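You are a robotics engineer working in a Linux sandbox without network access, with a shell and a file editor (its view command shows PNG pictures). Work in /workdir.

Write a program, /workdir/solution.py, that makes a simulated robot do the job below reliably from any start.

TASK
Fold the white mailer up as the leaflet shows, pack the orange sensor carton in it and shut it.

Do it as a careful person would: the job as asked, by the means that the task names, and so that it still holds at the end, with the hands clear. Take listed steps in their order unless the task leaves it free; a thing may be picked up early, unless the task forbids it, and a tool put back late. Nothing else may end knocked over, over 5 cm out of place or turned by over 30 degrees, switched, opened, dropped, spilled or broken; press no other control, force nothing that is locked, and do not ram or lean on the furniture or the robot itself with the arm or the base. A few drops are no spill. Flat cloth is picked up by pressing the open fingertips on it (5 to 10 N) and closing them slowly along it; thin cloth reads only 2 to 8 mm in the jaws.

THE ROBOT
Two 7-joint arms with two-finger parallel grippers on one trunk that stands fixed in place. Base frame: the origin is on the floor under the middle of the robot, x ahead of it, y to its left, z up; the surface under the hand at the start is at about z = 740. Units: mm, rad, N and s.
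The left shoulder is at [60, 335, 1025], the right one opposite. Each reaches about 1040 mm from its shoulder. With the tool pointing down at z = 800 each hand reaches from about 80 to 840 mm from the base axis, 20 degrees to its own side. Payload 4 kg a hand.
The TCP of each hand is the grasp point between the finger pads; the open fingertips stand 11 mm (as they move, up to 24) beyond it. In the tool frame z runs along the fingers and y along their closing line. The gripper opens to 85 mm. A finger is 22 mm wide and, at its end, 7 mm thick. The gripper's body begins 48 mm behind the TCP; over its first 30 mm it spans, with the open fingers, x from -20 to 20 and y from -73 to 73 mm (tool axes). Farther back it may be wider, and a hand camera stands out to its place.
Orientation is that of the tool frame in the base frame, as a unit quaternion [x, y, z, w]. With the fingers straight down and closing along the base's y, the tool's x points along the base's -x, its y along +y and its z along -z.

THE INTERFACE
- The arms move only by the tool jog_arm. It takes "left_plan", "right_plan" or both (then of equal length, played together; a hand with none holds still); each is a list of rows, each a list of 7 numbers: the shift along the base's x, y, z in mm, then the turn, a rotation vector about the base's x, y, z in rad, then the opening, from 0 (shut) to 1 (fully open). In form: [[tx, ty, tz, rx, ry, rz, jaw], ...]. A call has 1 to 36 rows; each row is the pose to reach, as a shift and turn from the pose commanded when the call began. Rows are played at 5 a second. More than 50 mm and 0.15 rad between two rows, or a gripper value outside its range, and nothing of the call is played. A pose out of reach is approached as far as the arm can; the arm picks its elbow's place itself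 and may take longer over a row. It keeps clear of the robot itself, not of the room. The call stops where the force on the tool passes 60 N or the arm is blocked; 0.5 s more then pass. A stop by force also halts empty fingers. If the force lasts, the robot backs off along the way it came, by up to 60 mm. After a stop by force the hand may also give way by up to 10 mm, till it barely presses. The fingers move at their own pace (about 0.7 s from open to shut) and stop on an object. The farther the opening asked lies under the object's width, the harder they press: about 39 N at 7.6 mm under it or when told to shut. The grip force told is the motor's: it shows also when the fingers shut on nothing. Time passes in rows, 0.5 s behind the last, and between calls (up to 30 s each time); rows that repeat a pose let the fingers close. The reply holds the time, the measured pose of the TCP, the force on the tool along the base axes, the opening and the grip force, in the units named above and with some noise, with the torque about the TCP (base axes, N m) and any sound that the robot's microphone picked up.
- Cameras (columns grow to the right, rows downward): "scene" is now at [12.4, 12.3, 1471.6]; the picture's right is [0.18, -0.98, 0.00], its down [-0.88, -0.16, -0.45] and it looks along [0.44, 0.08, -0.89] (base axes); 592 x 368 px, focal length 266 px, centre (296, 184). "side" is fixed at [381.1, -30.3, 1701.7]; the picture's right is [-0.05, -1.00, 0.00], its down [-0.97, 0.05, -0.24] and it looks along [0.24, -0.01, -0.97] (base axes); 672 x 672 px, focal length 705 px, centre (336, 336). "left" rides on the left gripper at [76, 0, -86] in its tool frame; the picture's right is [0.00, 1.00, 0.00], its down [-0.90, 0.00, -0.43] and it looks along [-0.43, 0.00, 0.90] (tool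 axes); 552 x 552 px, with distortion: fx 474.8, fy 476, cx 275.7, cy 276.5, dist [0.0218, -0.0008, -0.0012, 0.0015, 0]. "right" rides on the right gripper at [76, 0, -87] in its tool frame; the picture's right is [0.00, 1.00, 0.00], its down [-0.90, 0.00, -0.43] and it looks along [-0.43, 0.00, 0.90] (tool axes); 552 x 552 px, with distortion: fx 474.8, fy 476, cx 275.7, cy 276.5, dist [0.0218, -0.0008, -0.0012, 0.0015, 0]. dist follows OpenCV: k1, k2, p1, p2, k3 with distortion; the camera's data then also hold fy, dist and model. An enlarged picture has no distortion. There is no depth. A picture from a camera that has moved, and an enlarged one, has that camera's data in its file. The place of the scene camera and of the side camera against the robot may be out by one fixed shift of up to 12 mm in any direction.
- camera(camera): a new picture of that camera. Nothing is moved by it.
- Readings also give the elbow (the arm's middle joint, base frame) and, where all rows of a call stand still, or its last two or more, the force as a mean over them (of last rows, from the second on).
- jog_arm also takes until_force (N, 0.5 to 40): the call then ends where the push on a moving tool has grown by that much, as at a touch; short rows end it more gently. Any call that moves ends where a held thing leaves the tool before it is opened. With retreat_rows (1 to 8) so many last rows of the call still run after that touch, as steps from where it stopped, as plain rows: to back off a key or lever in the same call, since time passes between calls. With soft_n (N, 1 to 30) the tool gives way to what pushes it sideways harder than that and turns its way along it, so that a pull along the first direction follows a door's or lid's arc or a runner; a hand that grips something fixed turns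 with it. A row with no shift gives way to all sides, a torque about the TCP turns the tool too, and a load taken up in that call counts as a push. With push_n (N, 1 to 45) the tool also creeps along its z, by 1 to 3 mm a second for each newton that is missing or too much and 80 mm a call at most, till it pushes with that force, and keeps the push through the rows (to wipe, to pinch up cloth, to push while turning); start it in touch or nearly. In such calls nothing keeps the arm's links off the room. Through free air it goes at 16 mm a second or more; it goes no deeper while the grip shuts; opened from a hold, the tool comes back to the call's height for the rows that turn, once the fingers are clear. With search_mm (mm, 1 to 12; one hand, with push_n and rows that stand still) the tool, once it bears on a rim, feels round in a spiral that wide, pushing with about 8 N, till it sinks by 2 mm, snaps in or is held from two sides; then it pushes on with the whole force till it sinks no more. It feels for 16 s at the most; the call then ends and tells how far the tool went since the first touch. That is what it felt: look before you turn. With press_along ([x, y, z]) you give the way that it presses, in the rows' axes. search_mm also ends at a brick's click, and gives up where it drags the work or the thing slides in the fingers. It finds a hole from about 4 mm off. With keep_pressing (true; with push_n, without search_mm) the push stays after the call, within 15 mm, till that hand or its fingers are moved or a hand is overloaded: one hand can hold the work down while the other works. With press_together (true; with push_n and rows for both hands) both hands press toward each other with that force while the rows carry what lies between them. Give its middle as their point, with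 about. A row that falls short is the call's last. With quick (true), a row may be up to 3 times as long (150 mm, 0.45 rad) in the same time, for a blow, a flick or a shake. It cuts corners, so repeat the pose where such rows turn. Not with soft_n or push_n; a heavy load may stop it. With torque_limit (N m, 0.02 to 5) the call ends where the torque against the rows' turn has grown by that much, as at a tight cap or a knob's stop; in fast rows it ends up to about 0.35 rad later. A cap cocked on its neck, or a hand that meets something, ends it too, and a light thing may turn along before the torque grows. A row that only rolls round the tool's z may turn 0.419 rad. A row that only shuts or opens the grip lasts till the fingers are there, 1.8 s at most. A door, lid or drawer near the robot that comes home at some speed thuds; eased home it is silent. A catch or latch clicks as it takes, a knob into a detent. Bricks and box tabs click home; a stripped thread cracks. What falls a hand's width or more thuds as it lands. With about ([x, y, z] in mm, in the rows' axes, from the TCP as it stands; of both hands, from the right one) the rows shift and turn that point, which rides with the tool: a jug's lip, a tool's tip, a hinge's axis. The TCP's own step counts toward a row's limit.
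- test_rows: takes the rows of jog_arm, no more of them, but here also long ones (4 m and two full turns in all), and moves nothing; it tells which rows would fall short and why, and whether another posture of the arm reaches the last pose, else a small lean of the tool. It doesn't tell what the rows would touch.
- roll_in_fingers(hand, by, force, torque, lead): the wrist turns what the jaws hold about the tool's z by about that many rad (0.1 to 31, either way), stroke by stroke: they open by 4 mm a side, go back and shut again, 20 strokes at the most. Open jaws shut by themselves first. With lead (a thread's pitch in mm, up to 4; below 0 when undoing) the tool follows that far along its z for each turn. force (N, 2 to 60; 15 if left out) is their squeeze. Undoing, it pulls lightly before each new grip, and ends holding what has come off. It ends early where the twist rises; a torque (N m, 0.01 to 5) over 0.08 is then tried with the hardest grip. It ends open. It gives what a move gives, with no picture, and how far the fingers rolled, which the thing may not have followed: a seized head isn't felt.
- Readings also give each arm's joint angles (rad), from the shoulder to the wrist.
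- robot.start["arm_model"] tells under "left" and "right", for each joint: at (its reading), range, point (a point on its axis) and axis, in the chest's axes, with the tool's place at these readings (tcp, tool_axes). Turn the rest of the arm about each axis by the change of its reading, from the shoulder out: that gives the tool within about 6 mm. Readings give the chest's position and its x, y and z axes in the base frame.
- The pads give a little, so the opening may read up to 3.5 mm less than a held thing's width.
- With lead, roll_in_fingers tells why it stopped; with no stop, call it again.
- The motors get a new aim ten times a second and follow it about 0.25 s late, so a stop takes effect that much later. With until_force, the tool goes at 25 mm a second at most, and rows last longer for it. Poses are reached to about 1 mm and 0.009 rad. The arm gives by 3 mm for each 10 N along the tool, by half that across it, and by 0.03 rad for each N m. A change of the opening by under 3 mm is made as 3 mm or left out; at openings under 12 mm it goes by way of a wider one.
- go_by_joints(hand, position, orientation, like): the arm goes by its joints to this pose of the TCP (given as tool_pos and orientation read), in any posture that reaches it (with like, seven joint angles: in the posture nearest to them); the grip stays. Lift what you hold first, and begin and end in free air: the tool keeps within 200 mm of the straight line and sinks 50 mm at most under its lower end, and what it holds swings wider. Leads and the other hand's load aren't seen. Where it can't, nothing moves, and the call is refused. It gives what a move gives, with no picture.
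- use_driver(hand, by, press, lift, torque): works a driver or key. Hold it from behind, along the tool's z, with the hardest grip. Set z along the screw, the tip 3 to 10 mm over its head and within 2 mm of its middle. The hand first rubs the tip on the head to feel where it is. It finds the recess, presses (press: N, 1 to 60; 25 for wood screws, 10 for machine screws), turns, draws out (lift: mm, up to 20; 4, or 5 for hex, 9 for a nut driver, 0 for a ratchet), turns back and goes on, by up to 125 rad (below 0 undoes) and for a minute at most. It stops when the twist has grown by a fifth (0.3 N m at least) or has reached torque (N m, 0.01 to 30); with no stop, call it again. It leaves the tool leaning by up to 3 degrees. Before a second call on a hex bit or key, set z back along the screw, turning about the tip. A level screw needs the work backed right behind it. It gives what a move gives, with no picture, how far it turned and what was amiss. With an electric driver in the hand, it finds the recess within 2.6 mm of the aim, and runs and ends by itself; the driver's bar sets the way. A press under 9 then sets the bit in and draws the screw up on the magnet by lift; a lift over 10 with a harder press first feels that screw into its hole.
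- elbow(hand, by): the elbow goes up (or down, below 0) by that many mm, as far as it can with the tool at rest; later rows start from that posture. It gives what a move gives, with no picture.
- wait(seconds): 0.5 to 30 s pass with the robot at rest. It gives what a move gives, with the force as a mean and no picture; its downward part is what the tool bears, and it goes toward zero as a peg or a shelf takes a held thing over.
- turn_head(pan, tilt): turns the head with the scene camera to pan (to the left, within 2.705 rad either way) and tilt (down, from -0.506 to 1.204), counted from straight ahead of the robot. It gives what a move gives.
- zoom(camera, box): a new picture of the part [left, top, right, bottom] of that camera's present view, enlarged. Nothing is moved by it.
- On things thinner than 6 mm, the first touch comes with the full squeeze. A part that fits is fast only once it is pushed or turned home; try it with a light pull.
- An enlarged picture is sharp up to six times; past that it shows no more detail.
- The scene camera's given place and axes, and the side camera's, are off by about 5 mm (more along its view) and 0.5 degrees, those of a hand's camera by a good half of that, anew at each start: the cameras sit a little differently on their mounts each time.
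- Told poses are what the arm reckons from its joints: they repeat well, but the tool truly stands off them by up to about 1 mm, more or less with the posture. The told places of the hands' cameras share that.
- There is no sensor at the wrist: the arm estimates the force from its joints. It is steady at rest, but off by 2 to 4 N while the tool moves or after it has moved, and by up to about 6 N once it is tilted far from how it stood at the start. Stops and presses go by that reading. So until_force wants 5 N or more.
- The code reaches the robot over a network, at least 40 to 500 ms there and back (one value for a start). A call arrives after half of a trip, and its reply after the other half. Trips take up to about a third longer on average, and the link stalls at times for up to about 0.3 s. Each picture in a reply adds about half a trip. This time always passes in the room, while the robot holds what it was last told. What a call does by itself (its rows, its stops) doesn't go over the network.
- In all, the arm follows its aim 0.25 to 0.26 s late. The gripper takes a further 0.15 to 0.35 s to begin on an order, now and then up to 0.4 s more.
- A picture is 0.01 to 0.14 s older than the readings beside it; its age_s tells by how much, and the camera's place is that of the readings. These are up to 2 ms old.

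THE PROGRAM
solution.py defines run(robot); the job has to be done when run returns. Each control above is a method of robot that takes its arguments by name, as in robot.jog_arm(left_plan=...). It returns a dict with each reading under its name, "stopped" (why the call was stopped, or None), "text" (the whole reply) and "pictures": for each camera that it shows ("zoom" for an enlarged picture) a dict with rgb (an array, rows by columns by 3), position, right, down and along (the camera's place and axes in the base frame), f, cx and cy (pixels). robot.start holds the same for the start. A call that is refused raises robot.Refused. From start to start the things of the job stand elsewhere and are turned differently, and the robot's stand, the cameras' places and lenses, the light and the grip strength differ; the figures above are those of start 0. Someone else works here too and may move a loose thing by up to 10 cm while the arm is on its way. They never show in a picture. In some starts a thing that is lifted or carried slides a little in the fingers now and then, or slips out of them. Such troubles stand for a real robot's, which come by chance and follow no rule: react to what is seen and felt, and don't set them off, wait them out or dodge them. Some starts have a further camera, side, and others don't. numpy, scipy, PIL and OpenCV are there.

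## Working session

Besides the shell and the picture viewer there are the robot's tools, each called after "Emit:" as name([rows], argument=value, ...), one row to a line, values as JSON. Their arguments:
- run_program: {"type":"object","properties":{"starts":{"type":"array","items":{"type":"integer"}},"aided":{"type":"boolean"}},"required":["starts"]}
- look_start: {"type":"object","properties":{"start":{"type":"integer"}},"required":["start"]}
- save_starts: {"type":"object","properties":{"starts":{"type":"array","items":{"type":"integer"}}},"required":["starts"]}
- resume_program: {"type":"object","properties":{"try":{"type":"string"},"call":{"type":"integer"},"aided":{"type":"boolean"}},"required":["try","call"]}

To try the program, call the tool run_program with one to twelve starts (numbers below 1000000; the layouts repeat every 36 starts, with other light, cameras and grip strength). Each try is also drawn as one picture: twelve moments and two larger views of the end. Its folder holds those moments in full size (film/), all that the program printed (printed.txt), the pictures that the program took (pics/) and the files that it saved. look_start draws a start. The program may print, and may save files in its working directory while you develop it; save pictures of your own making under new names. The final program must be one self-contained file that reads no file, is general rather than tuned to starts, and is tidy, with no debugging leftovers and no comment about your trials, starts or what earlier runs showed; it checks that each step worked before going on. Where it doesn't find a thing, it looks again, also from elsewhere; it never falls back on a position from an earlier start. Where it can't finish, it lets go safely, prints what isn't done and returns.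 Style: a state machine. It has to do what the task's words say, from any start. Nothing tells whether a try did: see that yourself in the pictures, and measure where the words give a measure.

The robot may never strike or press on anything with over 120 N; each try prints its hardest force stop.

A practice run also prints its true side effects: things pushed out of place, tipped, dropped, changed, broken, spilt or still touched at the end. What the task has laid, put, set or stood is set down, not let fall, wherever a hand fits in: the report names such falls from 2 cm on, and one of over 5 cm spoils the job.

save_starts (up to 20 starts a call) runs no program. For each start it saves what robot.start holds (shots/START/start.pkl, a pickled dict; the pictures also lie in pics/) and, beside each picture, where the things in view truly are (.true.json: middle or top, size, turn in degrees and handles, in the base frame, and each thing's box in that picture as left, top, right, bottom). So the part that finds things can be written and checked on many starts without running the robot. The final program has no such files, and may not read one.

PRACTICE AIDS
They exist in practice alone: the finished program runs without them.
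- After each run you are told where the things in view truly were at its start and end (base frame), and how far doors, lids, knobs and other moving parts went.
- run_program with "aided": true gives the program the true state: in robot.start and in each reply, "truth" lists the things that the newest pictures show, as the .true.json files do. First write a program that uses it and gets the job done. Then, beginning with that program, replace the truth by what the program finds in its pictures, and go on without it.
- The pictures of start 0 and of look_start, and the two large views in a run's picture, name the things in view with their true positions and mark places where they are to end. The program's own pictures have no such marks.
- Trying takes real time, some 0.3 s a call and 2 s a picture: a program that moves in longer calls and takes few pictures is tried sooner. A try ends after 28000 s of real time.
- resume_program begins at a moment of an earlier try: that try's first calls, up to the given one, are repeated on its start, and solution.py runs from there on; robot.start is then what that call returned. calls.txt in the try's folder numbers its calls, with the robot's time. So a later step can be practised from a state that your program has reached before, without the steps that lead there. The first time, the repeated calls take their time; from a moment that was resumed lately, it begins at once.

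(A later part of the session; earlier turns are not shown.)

```bash
cd /workdir && cat src/f_stance.py src/g_plan.py
```

```text
# ---------------------------------------------------------------- hand poses at the mailer

# A stance is one way of putting a hand to a task: pose(frame, *key) gives its poses, keys those worth checking.
Stance = namedtuple("Stance", "side pose keys")
Flap = namedtuple("Flap", "hinge out length opening push")

FLAPS = {"front": Flap(vec(28, -51.5, 0), -EY, 55.2, 0, 16),
         "tuck": Flap(vec(0, 206.1, 0), EY, 48.9, 0, 16),
         **{("inner", s): Flap(vec(s * 146.8, -3, 0), s * EX, 57, 32, 12) for s in SIDES}}
FINGER_HALF_WIDTH = 11


def inward(side, slope):
    """Fingers that point at the mailer from one side and down by this slope."""
    return vec(-side * cosd(slope), 0, -sind(slope))


def lifter(name, side, camera=1):
    """The side of the upright fingers against a flap's edge, at a radius and angle about its hinge."""
    flap = FLAPS[name]

    def pose(frame, radius, angle, rise=-0.5):
        reach = radius * cosd(angle) + FINGER_HALF_WIDTH
        return frame.tool(flap.hinge + flap.out * reach + EZ * (radius * sind(angle) + rise),
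                          -EZ, camera * flap.out, flap.opening)

    return Stance(side, pose, [(flap.length + 5, 0, 70), (flap.length + 5, 0), (flap.length, 90)])


def pincher(name, side, camera, shift=np.zeros(3)):
    """Upright fingers astride a flap, their middle so far out from its hinge."""
    flap = FLAPS[name]

    def pose(frame, out, z, opening=PINCH):
        return frame.tool(flap.hinge + shift + flap.out * out + EZ * z, -EZ, camera * np.cross(EZ, flap.out), opening)

    return Stance(side, pose, [(18, 85, 70), (18, 18, 70), (0, 20)])


def lid_swinger(side):
    """The pinched tuck flap, on its arc about the back wall's hinge."""
    def pose(frame, angle, opening=PINCH, depth=18, out=0):
        lean = np.clip(angle - 100, 0, 20)
        up = vec(0, -sind(lean), cosd(lean))
        radius = 154.6 + np.interp(angle, (0, 5, 30, 60), (0, 2, 2, 1))
        tip = vec(0, 51.5 + radius * cosd(angle) + out, 1.5 + radius * sind(angle)) + up * depth
        return frame.tool(tip, -up, side * EX, opening)

    return Stance(side, pose, [(0, 70, 85, 18), (0, 70, 18, 18), (30,), (60,), (100,), (130,), (155,)])


def wall_pusher(wall, side):
    """The side of the shut fingers against the outside of the front (-1) or back (+1) wall."""
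    along = vec(0, -wall * sind(15), -cosd(15))

    def pose(frame, y, z):
        return frame.tool(vec(side * 28, wall * y, z) + axes(along, wall * EY)[:, 0] * FINGER_HALF_WIDTH,
                          along, wall * EY)

    return Stance(side, pose, [(125, 225 if wall > 0 else 90), (125, 35), (52, 45), (10, 17)])


def ear_folder(wall, side):
    """Level fingers from the side; y is where the pad of the finger nearer to the mailer's middle is."""
    def pose(frame, x, y, opening=32, rise=0):
        return frame.tool((side * x, wall * y, 25 + rise), inward(side, 19), EZ, opening, pad=-wall * EY)

    return Stance(side, pose, [(150, 96, 12), (114, 96), (57, 48, 4)])


def wing_folder(side):
    """Level fingers from the side at the height of the upright lid; y is where the front finger's pad is."""
    def pose(frame, x, y, opening=32, jaw=None):
        return frame.tool((side * x, y, 117), inward(side, 19), -EZ, opening, pad=-EY, jaw=jaw)

    return Stance(side, pose, [(160, 75), (106, 75), (49, 48, 4)])


def leaning_holders(point, side):
    """Shut fingers on a point of the flat blank, leaning toward their own arm to leave room for the other hand."""
    def stance(swing, camera):
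        def pose(frame, rise):
            wrist = heading(rad(swing - side * 90) - frame.yaw)
            return frame.tool(vec(*point, rise + 7 * cosd(50)), -wrist * cosd(50) - EZ * sind(50),
                              camera * side * np.cross(wrist, EZ))
        return Stance(side, pose, [(70,), (0,)])

    return [stance(swing, camera) for camera in (1, -1) for swing in (0, -35, 35)]


def flap_holder(side):
    """Open fingers on the flat side flap."""
    def pose(frame, rise):
        return frame.tool((side * 170, 0, rise + 7 * cosd(60)), inward(side, 60), EZ, 74)

    return Stance(side, pose, [(70,), (0,)])


def floor_holder(side):
    """Shut fingers on the floor, between the standing front and back walls."""
    def pose(frame, rise):
        return frame.tool((side * 22, -8, rise + 1), inward(side, 82) + EY * 0.11, -EY)

    return Stance(side, pose, [(90,), (0,)])


def wall_holder(side, x=55, slope=77):
    """Fingers astride the standing front wall, leaning toward their own arm."""
    def pose(frame, z, opening=PINCH):
        return frame.tool((side * x, -51.5, z), inward(side, slope), side * EX, opening)

    return Stance(side, pose, [(110, 30), (32,)])


def ridge_holder(side):
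    """Open fingers on the ridge of a finished side wall."""
    def pose(frame, rise):
        return frame.tool((side * 95, -5, 56.5 + rise), inward(side, 68), side * EX, 66)

    return Stance(side, pose, [(70,), (0,)])


def ridge_presser(side):
    """The flat end of the shut fingers across a side wall's ridge."""
    def pose(frame, x, z):
        return frame.tool((side * x, -10, z), vec(0, 0.21, -1), side * EX)

    return Stance(side, pose, [(185, 130), (78, 48)])


def wall_roller(side):
    """Upright fingers that take a side wall between them; x is where the inner finger's pad is."""
    def pose(frame, x, z, opening=62, jaw=None):
        return frame.tool((side * x, -12, z), -EZ, -EY, opening, pad=-side * EX, jaw=jaw)

    return Stance(side, pose, [(160, 125), (160, 62), (56, 26, 38)])


def on_tuck(lid, tuck, radius):
    """Where a fingertip is that touches the outside of the tuck flap, with the back wall upright."""
    return vec(0, 51.5 - 99.6 * sind(lid) - radius * sind(lid + tuck) + 5 * cosd(lid + tuck),
               53 + 99.6 * cosd(lid) + radius * cosd(lid + tuck) + 5 * sind(lid + tuck))


def tuck_bender(side):
    """The shut fingers' tips, upright."""
    def pose(frame, y, z):
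        return frame.tool((0, y, z), -EZ, side * EX)

    return Stance(side, pose, [(90, 235), (15, 145)])


def lid_shutter(side):
    """Upright open fingers: the front one guides the tuck flap, the rear one presses the lid; y is the front pad's."""
    def pose(frame, y, z, opening=62):
        return frame.tool((0, y, z), -EZ, side * EX, opening, pad=-EY)

    return Stance(side, pose, [(60, 190), (-56, 53, 70)])


def lift_stances(name):
    """The lifters and holders among which to choose for the front wall or the tuck flap."""
    point = {"front": (28, 24), "tuck": (0, 140)}[name]
    return ([lifter(name, side, camera) for camera in (1, -1) for side in SIDES],
            [stance for side in SIDES for stance in leaning_holders(point, side)])


def swing_stances():
    return [lid_swinger(side) for side in SIDES], [flap_holder(side) for side in SIDES]


def push_stances(wall):
    return [wall_pusher(wall, side) for side in SIDES], [flap_holder(side) for side in SIDES]


def ear_stances(side):
    return [ear_folder(1, side)], [flap_holder(-side), floor_holder(-side)]


def side_stances(side):
    """What one hand has to reach once the front and back walls stand."""
    return [ear_folder(1, side), ear_folder(-1, side), wing_folder(side), lifter(("inner", side), side),
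            floor_holder(side)]


def grasp_pose(carton, camera, rise, jaw=None):
    """Upright fingers across the carton, their tips half way down its sides."""
    tip = EZ * (carton.size[2] - 13 + rise)
    return carton.frame.tool(tip, -EZ, camera * EX, carton.size[1], jaw=jaw or carton.size[1] - 5)


# ---------------------------------------------------------------- planning

AMPLE = 20.0  # mm of room that are enough
PIVOT = vec(0, 55, 0)  # the point about which the blank sweeps the least of the table
FOOTPRINT = RIM_PLACE[RIM_CUT][::3]
WALLS_UP = {"front": 90, "back": 90}
FLOOR_CORNERS = vec(*[(x, y, 0) for x in (-88, 88) for y in (-52, 52)])


def carton_balls(carton):
    middles = [(x, 0, carton.size[2] - 22) for x in (-36, -18, 0, 18, 36)]
    return np.c_[carton.frame.to_base(middles), np.full(5, 26)]


def footprint(bends):
    """The rim points that lie low while the mailer is bent like this, in its frame."""
    points = Mailer(Frame(0, 0, 0), bends).place(RIM_PANEL, RIM_PLACE)[::3] - EZ * TABLE_Z
    return points[points[:, 2] < 70]


class Planner:
    """Chooses places on the table, and stances, that the arms can serve."""

    def __init__(self, arms, table):
        self.arms, self.table = arms, table
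        self.posture = {s: arms[s].follow(rest_pose(s), vec(0, 0.3, 0, 1.7, 0, 1.2, 0)) for s in SIDES}

    def trace(self, side, poses):
        """For each pose in turn, the room that the arm has, and its balls; ends where the arm can't follow."""
        arm, joints, solve = self.arms[side], self.posture[side], self.arms[side].reach
        for pose in poses:
            joints, solve = solve(pose, joints), arm.follow
            if joints is None:
                yield -np.inf, hand_balls(pose)
                return
            balls = arm.balls(joints, pose)
            yield min(arm.slack(pose) + 8, 140 * arm.margin(joints), self.table.room(balls) + 10), balls

    def rate(self, frame, stance):
        """The least room that the stance has, and all the balls that it fills."""
        rooms, balls = zip(*self.trace(stance.side, [stance.pose(frame, *key) for key in stance.keys]))
        return min(rooms), balls

    def pair(self, frame, workers, holders):
        """The room, worker and holder of the first pair that has ample room, or else of the best one."""
        rated, best = {}, (-np.inf, None, None)
        for worker in workers:
            work_room, work_balls = self.rate(frame, worker)
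            for number, holder in enumerate(holders):
                if holder.side == worker.side or work_room <= best[0]:
                    continue
                if number not in rated:
                    rated[number] = self.rate(frame, holder)
                hold_room, hold_balls = rated[number]
                support = self.table.inside[self.table.cells(fingertips(holder.pose(frame, 0)))].min()
                gap = min(ball_gap(balls, hold_balls[-1]) for balls in work_balls)
                room = min(work_room, hold_room, 2 * support - 10, gap + 12)
                if room >= AMPLE:
                    return room, worker, holder
                best = max(best, (room, worker, holder), key=lambda entry: entry[0])
        return best

    def lies_well(self, frame, points):
        """The room of a mailer with this footprint: clear of other things, and with its floor on the table."""
        table = self.table
        return min(table.from_things[table.cells(frame.to_base(points))].min(),
                   table.inside[table.cells(frame.to_base(FLOOR_CORNERS))].min() + 20)

    @staticmethod
    def first_ample(frames, rooms):
        """The first frame at which all rooms are ample, or else the best of them."""
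        best = (-np.inf, None)
        for frame in frames:
            least = np.inf
            for room in rooms:
                least = min(least, room(frame))
                if least <= best[0]:
                    break
            else:
                best = (least, frame)
                if least >= AMPLE:
                    break
        if best[0] < 0:
            raise Setback("there is no room on the table to fold the mailer")
        return best[1]

    def viewpoints(self, mailer):
        """The hand that has a close look at the blank, and its three poses for that."""
        middle = mailer.frame.to_base(PIVOT)
        side, poses = LEFT if middle[1] > 0 else RIGHT, []
        for camera in (-EY, EX, EY):
            choices = [Pose(middle + camera * 60 + EZ * 205 - EX * back, axes(-EZ, camera), FULL_OPENING)
                       for back in range(0, 300, 20)]
            poses.append(max(choices, key=lambda pose: min(self.arms[side].slack(pose),
                                                           self.table.room(hand_balls(pose)), 30)))
        return side, poses

    def wall_station(self):
        """Where the front and back walls are raised: with the lid away from the robot, or as nearly so as fits."""
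        places = [(x, y, turn) for x in range(370, 480, 15) for y in range(-160, 161, 20) for turn in range(-60, 61, 15)]
        places.sort(key=lambda p: abs(p[0] - 430) + 0.4 * abs(p[1] + 20) + 3 * abs(p[2]))
        behind = np.r_[footprint({}), [(x, 280, 0) for x in (-30, 0, 30)]]
        choices = [swing_stances(), push_stances(1), push_stances(-1), lift_stances("tuck"), lift_stances("front")]
        return self.first_ample((Frame(x, y, rad(turn - 90)) for x, y, turn in places),
                                [lambda frame: self.lies_well(frame, behind)]
                                + [lambda frame, choice=choice: self.pair(frame, *choice)[0] for choice in choices])

    def side_station(self, near):
        """Where the rest is done: square in front of the robot, so that both hands can come from the sides."""
        frames = [Frame(x, y, rad(turn - 90))
                  for x in range(400, 480, 15) for y in range(-120, 101, 20) for turn in (0, -8, 8)]
        frames.sort(key=lambda frame: (abs(deg(frame.yaw) + 90) > 1,
                                       min(frame.offset(near), 40) * 3 + frame.offset(Frame(430, -20, rad(-90)))))
        points = footprint(WALLS_UP)
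        stances = [stance for side in SIDES for stance in side_stances(side)]
        return self.first_ample(frames, [lambda frame: self.lies_well(frame, points)]
                                + [lambda frame, stance=stance: self.rate(frame, stance)[0] for stance in stances])

    def slides(self, mailer, goal, carton=None):
        """For each way round that is worth trying, the frames through which to slide the mailer to the goal."""
        start, table, points = mailer.frame, self.table, footprint(mailer.bends)
        a, b = start.to_base(PIVOT), goal.to_base(PIVOT)
        shares = np.linspace(0, 1, 21)[:, None]
        short, found = wrap(goal.yaw - start.yaw), []
        for turn in [short] + [short - np.sign(short) * 2 * np.pi] * int(abs(short) > 2.2):
            best = (np.inf, None)
            for timing in ((0, 1), (0.25, 0.75), (0, 0.5), (0.5, 1)):
                yaws = start.yaw + turn * np.interp(shares[:, 0], timing, (0, 1))
                turns = np.array([rot(EZ * yaw) for yaw in yaws])
                around = np.einsum("tij,nj->tni", turns, points - PIVOT)
                for detour in table_grid((-120, -120), (121, 121), 30).reshape(-1, 3) * (1, 1, 0):
                    pivots = a + (b - a) * shares + detour * np.interp(shares, (0, 0.3, 0.7, 1), (0, 1, 1, 0))
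                    swept = around + pivots[:, None]
                    room = np.minimum(table.from_things[table.cells(swept)], swept[..., 0] - 130).min(1)
                    room = np.minimum(room, table.inside[table.cells(pivots)] - 70)
                    if carton is not None:
                        apart = np.linalg.norm(swept[:, :, None, :2] - carton_balls(carton)[::2, :2], axis=3)
                        room = np.minimum(room, apart.min((1, 2)) - 20)
                    length = np.linalg.norm(np.diff(pivots, axis=0), axis=1).sum() + 60 * abs(turn) + 20 * timing[0]
                    cost = length + (np.maximum(25 - room, 0) ** 2).sum() + np.maximum(pivots[:, 0] - 540, 0).sum() / 8
                    if cost < best[0]:
                        best = (cost, [Frame(*o[:2], yaw) for o, yaw in zip(pivots - turns @ PIVOT, yaws)])
            found.append(best)
        return [frames for cost, frames in sorted(found, key=lambda entry: entry[0])
                if cost < min(entry[0] for entry in found) + 400]

    def steering(self, mailer, flaps, goal, carton=None):
        """The flap, stance and frames with which one hand brings the mailer farthest toward the goal."""
        best = ((-1, 0), None)
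        for frames in self.slides(mailer, goal, carton):
            for name in flaps:
                for stance in (pincher(name, side, camera) for side in SIDES for camera in (1, -1)):
                    poses = [stance.pose(frames[0], *key) for key in stance.keys]
                    poses += [stance.pose(frame, 0, 20) for frame in frames[1:]]
                    rooms = np.minimum.accumulate([room for room, _ in self.trace(stance.side, poses)])
                    count = (rooms > 5).sum()
                    merit = (count, rooms[count - 1])
                    if count > len(stance.keys) and merit > best[0]:
                        best = (merit, (name, stance, frames[:count - len(stance.keys) + 1]))
        return best[1]

    def first_flap(self, mailer, goal):
        """The flap to raise first, to have something to steer the blank by."""
        def merit(name):
            steering = self.steering(mailer, [name], goal)
            room = self.pair(mailer.frame, *lift_stances(name))[0]
            return (-np.inf, 0) if steering is None else (min(room, AMPLE), len(steering[2]))

        return max(("front", "tuck"), key=merit)

    def busy_area(self, mailer, flap, wall_station, side_station):
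        """For each cell of the table, how far it is from where the mailer and the hands will pass low."""
        table = self.table
        busy = np.zeros(table.inside.shape, np.uint8)
        first = self.steering(mailer, [flap], wall_station)
        slides = [Mailer(frame) for frame in (first[2] if first else []) + [mailer.frame, wall_station]]
        slides += [Mailer(frame, WALLS_UP) for frame in self.slides(Mailer(wall_station, WALLS_UP), side_station)[0]]
        for slid in slides:
            busy[table.cells(slid.cloud())] = 1
        busy = cv2.morphologyEx(busy, cv2.MORPH_CLOSE, np.ones((9, 9), np.uint8))
        stances = [(mailer.frame, self.pair(mailer.frame, *lift_stances(flap))[1])]
        stances += [(wall_station, lifter(name, LEFT)) for name in ("front", "tuck")]
        stances += [(side_station, stance) for side in SIDES for stance in side_stances(side)]
        for frame, stance in stances:
            for ball in np.concatenate([hand_balls(stance.pose(frame, *key)) for key in stance.keys] if stance else [[]]):
                above = max(ball[2] - TABLE_Z - CARTON[2] - 4, 0)
                if above < ball[3]:
                    radius = np.sqrt(ball[3] ** 2 - above ** 2) / table.CELL
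                    cv2.circle(busy, np.int32(table.cells(ball))[::-1], int(radius), 1, -1)
        return table.distance(busy > 0)

    def parked_room(self, carton, from_busy):
        table = self.table
        rim = vec(*[(x, y, 0) for x in np.linspace(-0.5, 0.5, 5) for y in (-0.5, 0.5)]) * carton.size
        cells = table.cells(carton.frame.to_base(rim))
        return min(from_busy[cells].min(), table.from_things[cells].min(), table.inside[cells].min() + 5)

    def grasp(self, cartons, sides=SIDES):
        """The room, side and camera direction with which one hand best takes the carton through these places."""
        def room(side, camera):
            poses = [grasp_pose(carton, camera, rise, 70) for carton in cartons for rise in (0, 70)]
            return min(room for room, _ in self.trace(side, poses))

        return max(((min(room(side, camera), 2 * AMPLE), side, camera) for side in sides for camera in (1, -1)),
                   key=lambda entry: entry[0])

    def parking(self, carton, from_busy):
        """A place for the carton that is out of the way, and not farther off than need be."""
        _, side, _ = self.grasp([carton])
        spots = table_grid((220, -520), (800, 560), 12).reshape(-1, 3)
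        spots = spots[np.minimum(from_busy, self.table.inside)[self.table.cells(spots)] > 20]
        places = [carton._replace(frame=Frame(x, y, carton.frame.yaw + turn))
                  for x, y, _ in spots for turn in rad(np.arange(-90, 90, 15))]
        places = [place for place in places if self.arms[side].slack(grasp_pose(place, 1, 70)) > 12]
        places.sort(key=lambda place: 0.01 * place.frame.offset(carton.frame) - min(self.parked_room(place, from_busy), 25))
        for place in places:
            if self.grasp([place])[0] > 15 and self.grasp([carton, place], [side])[0] > 5:
                return place
        raise Setback("there is no place for the carton out of the way")
```

```bash
cd /workdir && cat src/e_vision.py src/e_watch.py
```

```text
# ---------------------------------------------------------------- pictures

TALLEST = 275.0  # nothing on the table is higher than the leaflet
SLAB_THICKNESS = 40.0  # the table's near sides look like its top
WOOD_TO_CARD = 0.43  # how much lower log(red / blue) is on white card than on the wood
CARD_SHADES = np.float32([(-20, 25, 80), (-110, 10, 110)]).T  # colour mixes in which lit card and shaded card stand out


def sample(image, pixels):
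    u, v = np.float32(pixels - 0.5).reshape(-1, pixels.shape[-2], 2).transpose(2, 0, 1)
    values = cv2.remap(image, u, v, cv2.INTER_LINEAR, borderMode=cv2.BORDER_REPLICATE)
    return values.reshape(pixels.shape[:-1] + image.shape[2:])


class Camera:
    """A pinhole camera; fix is the shift and turn of its mount against what the robot tells, in the mount's axes."""

    def __init__(self, picture, fix=np.zeros(6), mount=np.eye(3)):
        self.picture, self.mount = picture, mount
        self.eye = np.array(picture["position"]) + mount @ fix[:3]
        self.axes = rot(mount @ fix[3:]) @ np.array([picture["right"], picture["down"], picture["along"]]).T
        self.focal = vec(picture["f"], picture.get("fy", picture["f"]))
        self.centre = vec(picture["cx"], picture["cy"])
        self.size = vec(*picture["rgb"].shape[1::-1])

    def project(self, points):
        local = (points - self.eye) @ self.axes
        x, y = np.moveaxis(local[..., :2] / np.maximum(local[..., 2:], 1), -1, 0)
        k1, k2, p1, p2, k3 = self.picture.get("dist", np.zeros(5))
        r2 = np.minimum(x * x + y * y, 2)
        radial = 1 + r2 * (k1 + r2 * (k2 + r2 * k3))
        bent = [x * radial + 2 * p1 * x * y + p2 * (r2 + 2 * x * x), y * radial + p1 * (r2 + 2 * y * y) + 2 * p2 * x * y]
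        return np.stack(bent, -1) * self.focal + self.centre

    def rays(self, pixels):
        plane = (pixels - self.centre) / self.focal
        k1 = self.picture.get("dist", np.zeros(5))[0]
        plane = plane / (1 + k1 * (plane ** 2).sum(-1, keepdims=True))
        return np.concatenate([plane, np.ones_like(plane[..., :1])], -1) @ self.axes.T

    def scale(self, point):
        """Pixels to the mm at this point."""
        return self.focal[0] / ((point - self.eye) @ self.axes[:, 2])


class View:
    """A picture, made ready for finding card in it; balls cover what of the robot may be in the way."""

    def __init__(self, camera, balls):
        self.camera = camera
        rgb = camera.picture["rgb"].astype(np.float32)
        self.rgb = cv2.GaussianBlur(rgb, (0, 0), 1.0) + 4
        clear = np.ones(rgb.shape[:2], np.uint8)
        for ball in balls:
            way = ball[:3] - camera.eye
            depth, distance = way @ camera.axes[:, 2], np.linalg.norm(way)
            if depth > ball[3] * 1.2 and depth > 0.4 * distance:
                radius = camera.focal[0] * (ball[3] + 2) / depth * (distance / depth) ** 0.5
                cv2.circle(clear, np.int32(camera.project(ball[:3])), int(radius) + 1, 0, -1)
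        self.clear = clear.astype(np.float32)
        warmth = np.log(self.rgb[..., 0] / self.rgb[..., 2])
        lit = (clear > 0) & (self.rgb.mean(2) > 40)
        if lit.mean() < 0.05:
            raise Setback("the picture is dark or blocked")
        wood = lit & (np.abs(warmth - np.percentile(warmth[lit], 88)) < 0.2)
        self.wood_colour = np.median(self.rgb[wood], 0)
        self.warmth = warmth - np.median(warmth[wood])
        self.shades = cv2.GaussianBlur(rgb / self.wood_colour @ CARD_SHADES, (0, 0), 0.7)
        self.light = self.rgb.mean(2) / self.wood_colour.mean()
        white = np.clip((-self.warmth / WOOD_TO_CARD - 0.25) * 2.5, 0, 1) * np.clip((self.light - 0.25) * 5, 0, 1)
        self.cardness = (2 * white - 1) * self.clear

    def sees(self, pixels):
        inside = ((pixels > 1) & (pixels < self.camera.size - 1)).all(-1)
        return inside & (sample(self.clear, pixels) > 0.99)

    def on_table(self, image, points):
        """The image's values at points in space, and 0 where the picture doesn't reach."""
        pixels = self.camera.project(points)
        return sample(image, pixels) * ((pixels > 0) & (pixels < self.camera.size)).all(-1)

    def silhouette(self, mailer, height=-np.inf):
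        """The part of the picture that the mailer's panels fill; only those count that reach above this height."""
        mask = np.zeros(self.clear.shape, np.uint8)
        for face in mailer.faces():
            if face[:, 2].max() > TABLE_Z + height:
                cv2.fillPoly(mask, [np.int32((self.camera.project(face) - 0.5) * 16)], 1, shift=4)
        return mask

    def rims(self, mailer):
        """Where the picture should turn from a face of the card to a dark cut edge or to the table.

        Returns the numbers of those rim points' panels, their flat places, their pixels and the normals there.
        """
        camera = self.camera
        middle = mailer.place(RIM_PANEL, RIM_PLACE + EZ * CARD / 2)
        to_eye = np.einsum("nij,ni->nj", mailer.turns[RIM_PANEL], unit(camera.eye - middle))
        cut_shows = RIM_CUT & ((to_eye * RIM_OUTWARD).sum(1) > 0.25)
        near, far = (RIM_PLACE + np.outer(which, EZ * CARD) for which in (to_eye[:, 2] > 0, to_eye[:, 2] <= 0))
        at_near, at_far, along, outside = camera.project(mailer.place(RIM_PANEL, np.array([
            near, far, near + np.cross(EZ, RIM_OUTWARD), np.where(cut_shows[:, None], far, near) + RIM_OUTWARD])))
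        normals = unit((along - at_near)[:, ::-1] * (1, -1) + 1e-9)
        normals *= np.where(((outside - at_near) * normals).sum(1) < 0, -1, 1)[:, None]
        depth = (middle - camera.eye) @ camera.axes[:, 2]
        before, beyond = (mailer.first_hit(camera.eye, camera.rays(pixels)) - depth for pixels in (
            at_near - 1.5 * normals, np.where(cut_shows[:, None], at_far, at_near) + 2.5 * normals))
        cut_shows &= (before > -3) & (beyond > -3)
        outline = (np.abs(before) < 8) & (np.abs(to_eye[:, 2]) > 0.15) & np.isinf(beyond)
        shown = np.r_[outline | (cut_shows & np.isfinite(before)), cut_shows & np.isfinite(beyond)]
        pixels, normals = np.r_[at_near, at_far], np.r_[normals, -normals]
        shown &= self.sees(pixels - normals * 3) & self.sees(pixels + normals * 3)
        return np.tile(RIM_PANEL, 2)[shown], np.r_[near, far][shown], pixels[shown], normals[shown]

    def support(self, mailer, reach):
        """For each rim point in view, how clearly the picture shows it within reach, from -1 to 1."""
        _, _, pixels, normals = self.rims(mailer)
        if not len(pixels):
            return np.zeros(0)
        offsets, drop = self.drops(pixels, normals, reach)
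        return 2 * np.clip((drop - 0.1) / 0.2, 0, 1) * (1 - 0.4 * (offsets / (reach + 1)) ** 2) - 1

    def drops(self, pixels, normals, reach):
        """How far along each normal, within reach, the picture turns darker most clearly, and by what share."""
        offsets = np.arange(-reach - 1.5, reach + 1.6, 0.5)
        profile = sample(self.shades, pixels[:, None] + normals[:, None] * offsets[:, None])
        drop = (profile[:, :-4] - profile[:, 4:]) / (np.maximum(profile[:, :-4], profile[:, 4:]).clip(0) + (10, 35))
        slope, offsets = profile[:, 1:-3] - profile[:, 3:-1], offsets[2:-2]
        peak = (slope[:, 1:-1] >= slope[:, :-2]) & (slope[:, 1:-1] > slope[:, 2:])
        nearness = 1 - 0.5 * (offsets[1:-1, None] / (reach + 0.5)) ** 2
        merit = (peak * np.minimum(drop[:, 1:-1], (0.35, 0.3)) * nearness).reshape(len(pixels), -1)
        (step, shade), rows = np.divmod(merit.argmax(1) + 2, 2), np.arange(len(pixels))
        a, b, c = (slope[rows, step + k, shade] for k in (-1, 0, 1))
        between = np.clip(0.5 * (a - c) / np.minimum(a - 2 * b + c, -1e-6), -1, 1)
        return offsets[step] + 0.5 * between, np.where(merit.max(1) > 0, drop[rows, step, shade], 0)


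def fit_rims(views, build, spread, reaches):
    """Finds the parameters with which the mailer's rims lie on the pictures' edges.

    build(parameters) gives the mailer and a camera for each view; spread is how far each parameter may be from 0.
    Returns the parameters, their standard errors, and the share of the rim points that found their edge.
    """
    values, nudges = np.zeros(len(spread)), np.diag(spread * 1e-3)
    for reach in reaches:
        mailer, cameras = build(values)
        matches = []
        for view, camera in zip(views, cameras):
            view.camera = camera
            panels, flat, pixels, normals = view.rims(mailer)
            if len(panels) < 12:
                raise Setback("too little of the mailer is in view")
            scale = camera.scale(mailer.frame.origin)
            offsets, drop = view.drops(pixels, normals, max(1.5, round(reach * scale)))
            matches.append((panels, flat, pixels + normals * offsets[:, None], normals / scale, drop))
        strength = np.clip((np.concatenate([match[-1] for match in matches]) - 0.08) / 0.15, 0, 1)

        def misses(parameters):
            model, eyes = build(parameters)
            return np.concatenate([((eye.project(model.place(panel, flat)) - found) * across).sum(1)
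                                   for eye, (panel, flat, found, across, _) in zip(eyes, matches)])

        miss = misses(values)
        jacobian = np.stack([(misses(values + nudge) - miss) / nudge.sum() for nudge in nudges], 1)
        for _ in range(4):
            weight = strength / (1 + (miss / (0.3 * reach)) ** 2) ** 2
            normal = (jacobian.T * weight) @ jacobian + np.diag(spread ** -2.0)
            step = -np.linalg.solve(normal, jacobian.T @ (weight * miss) + values / spread ** 2)
            values, miss = values + step, miss + jacobian @ step
    return values, np.sqrt(np.diag(np.linalg.inv(normal))), np.mean((strength > 0.3) & (np.abs(miss) < 1.2))


def table_grid(low, high, cell):
    x, y = np.meshgrid(np.arange(low[0], high[0], cell), np.arange(low[1], high[1], cell), indexing="ij")
    return np.stack([x, y, np.full(x.shape, TABLE_Z)], -1)


def search_mailer(view, mailer, yaws, cell=4.0):
    """The frames at which the mailer's silhouette suits the picture best, the best first."""
    grid = table_grid((-40, -800), (1200, 800), cell)
    seen = view.on_table(view.cardness, grid).astype(np.float32)
    eye, origin = view.camera.eye, mailer.frame.origin
    size, found = int(720 / cell), []
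    for yaw in yaws:
        shape = np.zeros((size, size), np.uint8)
        for face in mailer.moved(Frame(*origin[:2], yaw)).faces():
            shadow = eye + (face - eye) * (eye[2] - TABLE_Z) / (eye[2] - face[:, 2:])
            cv2.fillPoly(shape, [np.int32(((shadow - origin)[:, 1::-1] / cell + size // 2) * 16)], 1, shift=4)
        around = cv2.dilate(shape, np.ones((9, 9), np.uint8)) - shape
        pattern = np.float32(shape / shape.sum() - around / around.sum())
        score = cv2.filter2D(seen, -1, pattern, borderType=cv2.BORDER_CONSTANT)
        best = np.unravel_index(score.argmax(), score.shape)
        found.append((score[best] / 2, Frame(*grid[best][:2], yaw)))
    return max(found, key=lambda entry: entry[0])


def fit_frame(view, mailer, reaches):
    def build(values):
        return mailer.moved(Frame(*(mailer.frame.place + values))), [view.camera]

    return build(fit_rims([view], build, vec(30, 30, 0.1), reaches)[0])[0]


def fit_bends(view, mailer, reaches, shift, loose=()):
    """Fits the frame and the hinges that are bent; also returns the share of the rim points that found their edge."""
    hinges = [name for name in HINGES if abs(mailer[name]) + abs(mailer[PANELS[name].parent]) > 3 or name in loose]

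    def build(values):
        bends = {name: mailer[name] + change for name, change in zip(hinges, values[3:])}
        return Mailer(Frame(*(mailer.frame.place + values[:3])), mailer.bends | bends), [view.camera]

    spread = np.r_[shift, shift, shift / 150, [8 if name in loose else 2 for name in hinges]]
    values, _, share = fit_rims([view], build, spread, reaches)
    return build(values)[0], share


def scan_hinge(view, mailer, name):
    """The mailer with this hinge at the angle that the picture bears out best."""
    def bent(angle):
        if name[0] != "inner":
            return mailer.bent({name: angle})
        ridge = np.interp(angle, (25, 82, 125, 180), (0, 55, 55, 92))
        return mailer.bent({("ridge", name[1]): ridge, name: angle - ridge})

    now = roll(mailer, name[1]) if name[0] == "inner" else mailer[name]
    low, high = BEND_RANGES[name if name in BEND_RANGES else name[0]]
    best = max(np.r_[now, np.arange(low, high + 1, 4)],
               key=lambda angle: view.support(bent(angle), 3.5).sum() - 0.02 * abs(angle - now))
    return bent(max(best + np.arange(-3, 4), key=lambda angle: view.support(bent(angle), 1.5).sum()))


def fit_mailer(view, starts, hinges):
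    """The mailer near one of these that suits the picture best, with the named hinges at any angle, and its share."""
    def refit(mailer):
        for name in sorted(hinges, key=HINGES.index):
            mailer = scan_hinge(view, mailer, name)
        return fit_bends(view, mailer, (9, 6, 4, 3, 2, 2), 10, hinges)

    def merit(fit):
        return view.support(fit[0], 1.5).sum() + 4 * (fit is fits[0])

    fits = [refit(fit_frame(view, mailer, (20, 12, 8, 5, 3))) for mailer in starts]
    best, share = max(fits, key=merit)
    if share < 0.85:
        fits += [refit(best), refit(starts[0].moved(best.frame))]
    return max(fits, key=merit)


def fit_mounts(scene, hand_views, mailer):
    """Fits the flat blank and the mounts of the scene camera and of one hand's camera to all views at once."""
    views = [scene] + hand_views
    told = [view.camera for view in views]

    def build(values):
        fixes = [values[3:9]] + [values[9:]] * len(hand_views)
        return (mailer.moved(Frame(*(mailer.frame.place + values[:3]))),
                [Camera(camera.picture, fix, camera.mount) for camera, fix in zip(told, fixes)])

    spread = np.r_[30, 30, 0.1, [10] * 3, [0.01] * 3, [3] * 3, [0.005] * 3]
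    values, _, share = fit_rims(views, build, spread, (24, 16, 12, 8, 5, 3, 2, 2))
    return values[3:9], build(values)[0], share


Carton = namedtuple("Carton", "frame size")


def carton_faces(camera, carton, lift):
    """The pixel outlines of the carton's silhouette and top."""
    corners = vec(*[(x, y, z) for z in (0, 1) for x in (-0.5, 0.5) for y in (-0.5, 0.5)]) * carton.size + EZ * lift
    pixels = np.int32((camera.project(carton.frame.to_base(corners)) - 0.5) * 16)
    return cv2.convexHull(pixels), cv2.convexHull(pixels[4:])


def orangeness(view):
    redness = np.log(view.rgb[..., 0] / view.rgb[..., 1]) - np.log(view.wood_colour[0] / view.wood_colour[1])
    return np.clip((view.warmth - 0.2) * 4, 0, 1) * np.clip((redness - 0.12) * 6, 0, 1) * view.clear


def spot_carton(view, near):
    """Roughly where the orange patch is that looks most like a part of the carton, or None."""
    count, _, stats, middles = cv2.connectedComponentsWithStats(np.uint8(orangeness(view) > 0.5))
    best = (0, None)
    for area, pixel in zip(stats[1:count, cv2.CC_STAT_AREA], middles[1:]):
        ray = view.camera.rays(pixel + 0.5)
        point = view.camera.eye + ray * (TABLE_Z + CARTON[2] / 2 - view.camera.eye[2]) / ray[2]
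        area = area / view.camera.scale(point) ** 2
        merit = min(area, 900) / (100 + np.linalg.norm(point - near))
        if 200 < area < 9000 and merit > best[0]:
            best = (merit, point)
    return best[1]


def fit_carton(view, mailer, near):
    """The carton's pose near this point, lying flat or on its long side, and how well it fits (at best 1)."""
    camera, orange = view.camera, orangeness(view)
    white = np.maximum(view.cardness, 0)
    behind = cv2.dilate(view.silhouette(mailer), np.ones((5, 5), np.uint8))
    on_side = np.float32((2 * orange - 1) * view.clear)
    on_top = np.float32(on_side + white * np.where(behind, 1.1, 1.8) * (1 - orange))
    may_hide = view.silhouette(mailer, CARTON[2]) > 0
    on_side[may_hide] = np.maximum(on_side[may_hide], -0.15)
    middle = np.int32(camera.size // 2)

    def match(size, place, yaw, reach):
        carton = Carton(Frame(*place[:2], yaw), size)
        anchor = camera.project(carton.frame.to_base(EZ * size[2] / 2))
        shift = middle - np.int32(anchor)
        whole, top = (cv2.fillConvexPoly(np.zeros_like(on_top), face + shift * 16, 1, shift=4)
                      for face in carton_faces(camera, carton, 0))
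        x, y, w, h = cv2.boundingRect(np.uint8(whole))
        kernel_anchor = (int(middle[0] - x), int(middle[1] - y))
        score = sum(cv2.filter2D(evidence, -1, pattern[y:y + h, x:x + w], anchor=kernel_anchor,
                                 borderType=cv2.BORDER_CONSTANT)
                    for evidence, pattern in ((on_top, top), (on_side, whole - top)))
        window = cv2.circle(np.zeros(score.shape, np.uint8), np.int32(anchor), int(reach * camera.scale(place)), 1, -1)
        _, peak, _, pixel = cv2.minMaxLoc(score, window)
        ray = camera.rays(anchor + pixel - np.int32(anchor))
        point = camera.eye + ray * (TABLE_Z + size[2] / 2 - camera.eye[2]) / ray[2]
        return peak, size, point, yaw

    best = max((match(size, near, yaw, 65) for size in (CARTON, CARTON[[0, 2, 1]])
                for yaw in rad(np.arange(0, 180, 10))), key=lambda entry: entry[0])
    for step in (4, 2, 1, 0.5):
        best = max((match(size, best[2], best[3] + rad(step * k), 8) for k in (-1, 0, 1)
                    for size in ((CARTON, CARTON[[0, 2, 1]]) if step > 2 else (best[1],))), key=lambda entry: entry[0])
    carton = Carton(Frame(*best[2][:2], best[3]), best[1])
    whole, top = (cv2.fillConvexPoly(np.zeros_like(on_top), face, 1, shift=4) for face in carton_faces(camera, carton, 0))
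    covered = (np.maximum(orange, white * top) * whole).sum() / ((view.clear + 0.02) * whole).sum()
    return carton, covered * min(1, (orange * whole).sum() / (0.06 * whole.sum()))


class Table:
    """Distances over the table's plane: to its edge, to anything that lies on it, and to anything tall."""

    CELL, LOW, HIGH = 4.0, vec(0, -700), vec(1100, 700)

    def __init__(self, view, mailer, carton):
        grid = table_grid(self.LOW, self.HIGH, self.CELL)
        known = view.silhouette(mailer)
        cv2.fillConvexPoly(known, carton_faces(view.camera, carton, 0)[0], 1, shift=4)
        known = cv2.dilate(known, np.ones((7, 7), np.uint8)) | (view.clear == 0)
        known = view.on_table(np.float32(known), grid) > 0
        red, green = (np.log(view.rgb[..., i] / view.wood_colour[i]) for i in (0, 1))
        woody = (view.warmth > -0.17) & (view.light > 0.45) & (np.abs(red - green + 0.03) < 0.14)
        wood = self.opened((view.on_table(np.float32(woody), grid) > 0.5) & ~known, 20)
        cord = cv2.morphologyEx(view.warmth, cv2.MORPH_BLACKHAT, np.ones((9, 9), np.uint8)) > 0.15
        _, labels = cv2.connectedComponents(np.uint8(wood | known))
        wood &= labels == labels[self.cells(mailer.frame.origin)]
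        slab = cv2.fillConvexPoly(np.zeros(wood.shape, np.uint8), cv2.convexHull(cv2.findNonZero(np.uint8(wood))), 1)
        self.eye = view.camera.eye
        top = (slab > 0) & self.stretched(slab, 1 + SLAB_THICKNESS / (self.eye[2] - TABLE_Z))
        self.inside = self.distance(~top) - self.distance(top)
        free = ~known & (self.inside > 10)
        other = free & (view.on_table(np.float32(~woody), grid) > 0.5)
        tall = other & (self.distance(self.opened(other, 28)) < 24)
        for factor in 1 + 0.02 * 2.0 ** np.arange(5):
            tall |= self.stretched(tall, factor)
        self.from_tall = self.distance(tall)
        self.from_things = self.distance(tall | (free & (view.on_table(np.float32(cord), grid) > 0.3)))

    def stretched(self, mask, factor):
        """The mask, drawn out away from the camera."""
        stretch = cv2.getRotationMatrix2D(((self.eye[:2] - self.LOW) / self.CELL)[::-1], 0, factor)
        return cv2.warpAffine(np.uint8(mask), stretch, mask.shape[::-1]) > 0

    def opened(self, mask, width):
        return cv2.morphologyEx(np.uint8(mask), cv2.MORPH_OPEN, np.ones((int(width / self.CELL),) * 2, np.uint8)) > 0

    def distance(self, mask):
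        return np.minimum(cv2.distanceTransform(np.uint8(~mask), cv2.DIST_L2, 5), 125) * self.CELL

    def cells(self, points):
        cell = np.clip(np.round((points[..., :2] - self.LOW) / self.CELL), 0, (self.HIGH - self.LOW) // self.CELL - 1)
        return cell[..., 0].astype(int), cell[..., 1].astype(int)

    def room(self, balls):
        """How far these balls are from the leaflet, which leans away from the robot."""
        height = balls[:, 2] - TABLE_Z
        below = balls[:, :2] + unit(self.eye[:2] - balls[:, :2]) * 0.35 * np.maximum(height, 0)[:, None]
        return (np.hypot(self.from_tall[self.cells(below)], np.maximum(height - TALLEST, 0)) - balls[:, 3]).min()


class Eyes:
    """Finds the mailer and the carton, mostly with the head's camera."""

    TILT = 1.02
    TABLE = vec((150, 0, TABLE_Z), (1050, 0, TABLE_Z), (520, -540, TABLE_Z), (520, 540, TABLE_Z))

    def __init__(self, body):
        self.body, self.wide, self.fix = body, None, np.zeros(6)

    def turn(self, pan):
        self.body.call("turn_head", pan=pan, tilt=self.TILT)
        self.wide = Camera(self.body.call("camera", camera="scene")["pictures"]["scene"])

    def view(self, points, border=0):
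        """An enlarged view of these points and a border in mm."""
        pixels = self.wide.project(points)
        border *= self.wide.scale(points.mean(0))
        low = np.clip(pixels.min(0) - border, 0, self.wide.size - 40)
        high = np.clip(pixels.max(0) + border, low + 30, self.wide.size)
        picture = self.body.call("zoom", camera="scene", box=[int(v) for v in (*low, *high)])["pictures"]["zoom"]
        return View(Camera(picture, self.fix), np.r_[self.body.balls(LEFT), self.body.balls(RIGHT)])

    def hand_view(self, side):
        pose = self.body.pose(side)
        picture = self.body.call("camera", camera=HAND[side])["pictures"][HAND[side]]
        return View(Camera(picture, mount=pose.axes), hand_balls(pose)[FINGER_BALLS])

    def things(self):
        """The flat blank and the carton, wherever they lie."""
        for pan in (0, 0.35, -0.35):
            self.turn(pan)
            score, frame = search_mailer(self.view(self.TABLE), Mailer(Frame(500, 0, 0)), rad(np.arange(0, 360, 6)))
            if score > 0.4:
                blank = fit_frame(self.view(Mailer(frame).cloud(), 25), Mailer(frame), (16, 12, 8, 5, 4))
                if carton := self.carton(blank, None):
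                    return blank, carton
        raise Setback("the flat mailer and the carton are not both to be seen")

    def calibrate(self, blank, hand_views):
        """Finds how the head's camera really sits, from the blank as this and a hand's camera show it."""
        view = self.view(blank.cloud(), 25)
        if fit_frame(view, blank, (16, 12, 8, 5, 4)).frame.offset(blank.frame) > 4:
            raise Setback("the mailer was moved while it was measured")
        fix, blank, share = fit_mounts(view, hand_views, blank)
        if share < 0.7:
            raise Setback("the cameras disagree about the mailer")
        self.fix = fix
        return blank

    def mailer(self, expected, other):
        """The mailer as it is now, wherever it was put; other holds the angles that its hinges may have instead."""
        shapes = [expected] + [expected.bent(other)] * bool(other)
        hinges = [name for name in other if name[0] != "ridge"]

        def fit(frame, names):
            view = self.view(np.concatenate([shape.moved(frame).cloud() for shape in shapes]), 40)
            return fit_mailer(view, [shape.moved(frame) for shape in shapes], names)

        def attempts():
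            yield expected.frame, hinges
            view, yaws = self.view(self.TABLE), expected.frame.yaw + rad(np.arange(-60, 61, 3))
            frame = max((search_mailer(view, shape, yaws) for shape in shapes), key=lambda entry: entry[0])[1]
            yield frame, hinges
            yield frame, [name for name in HINGES if name[0] != "ridge"]

        best = (None, 0)
        for number, attempt in enumerate(attempts()):
            with suppress(Setback):
                found, share = fit(*attempt)
                best = (found, share) if share > best[1] + 0.03 else best
            if best[1] > (0.72, 0.66, 0.6)[number]:
                return best[0]
        raise Setback("the mailer is not to be made out")

    def glance(self, expected, hinges):
        """The mailer's exact place while a hand is at it; the named hinges may have given a little."""
        view = self.view(expected.cloud(), 40)
        if len(view.rims(expected)[0]) < 40:
            return expected
        found, share = fit_bends(view, expected, (10, 6, 4, 3, 2), 6, hinges)
        if share < 0.55:
            raise Setback("the mailer is no longer where it was")
        return found

    def carton(self, mailer, last, side=None):
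        """The carton, or None; it is sought where it was last, then all over the view of the head or of this hand."""
        known = (last or mailer).frame
        hand_view = side and self.hand_view(side)
        for anywhere in (False, True)[last is None:]:
            near = spot_carton(hand_view or self.view(self.TABLE), known.origin) if anywhere else known.origin
            if near is None:
                continue
            carton, quality = fit_carton(hand_view or self.view(near[None], 110), mailer, near)
            if quality > 0.75:
                yaw = known.yaw + wrap(2 * (carton.frame.yaw - known.yaw)) / 2
                return carton._replace(frame=Frame(*carton.frame.origin[:2], yaw))
        return None
```

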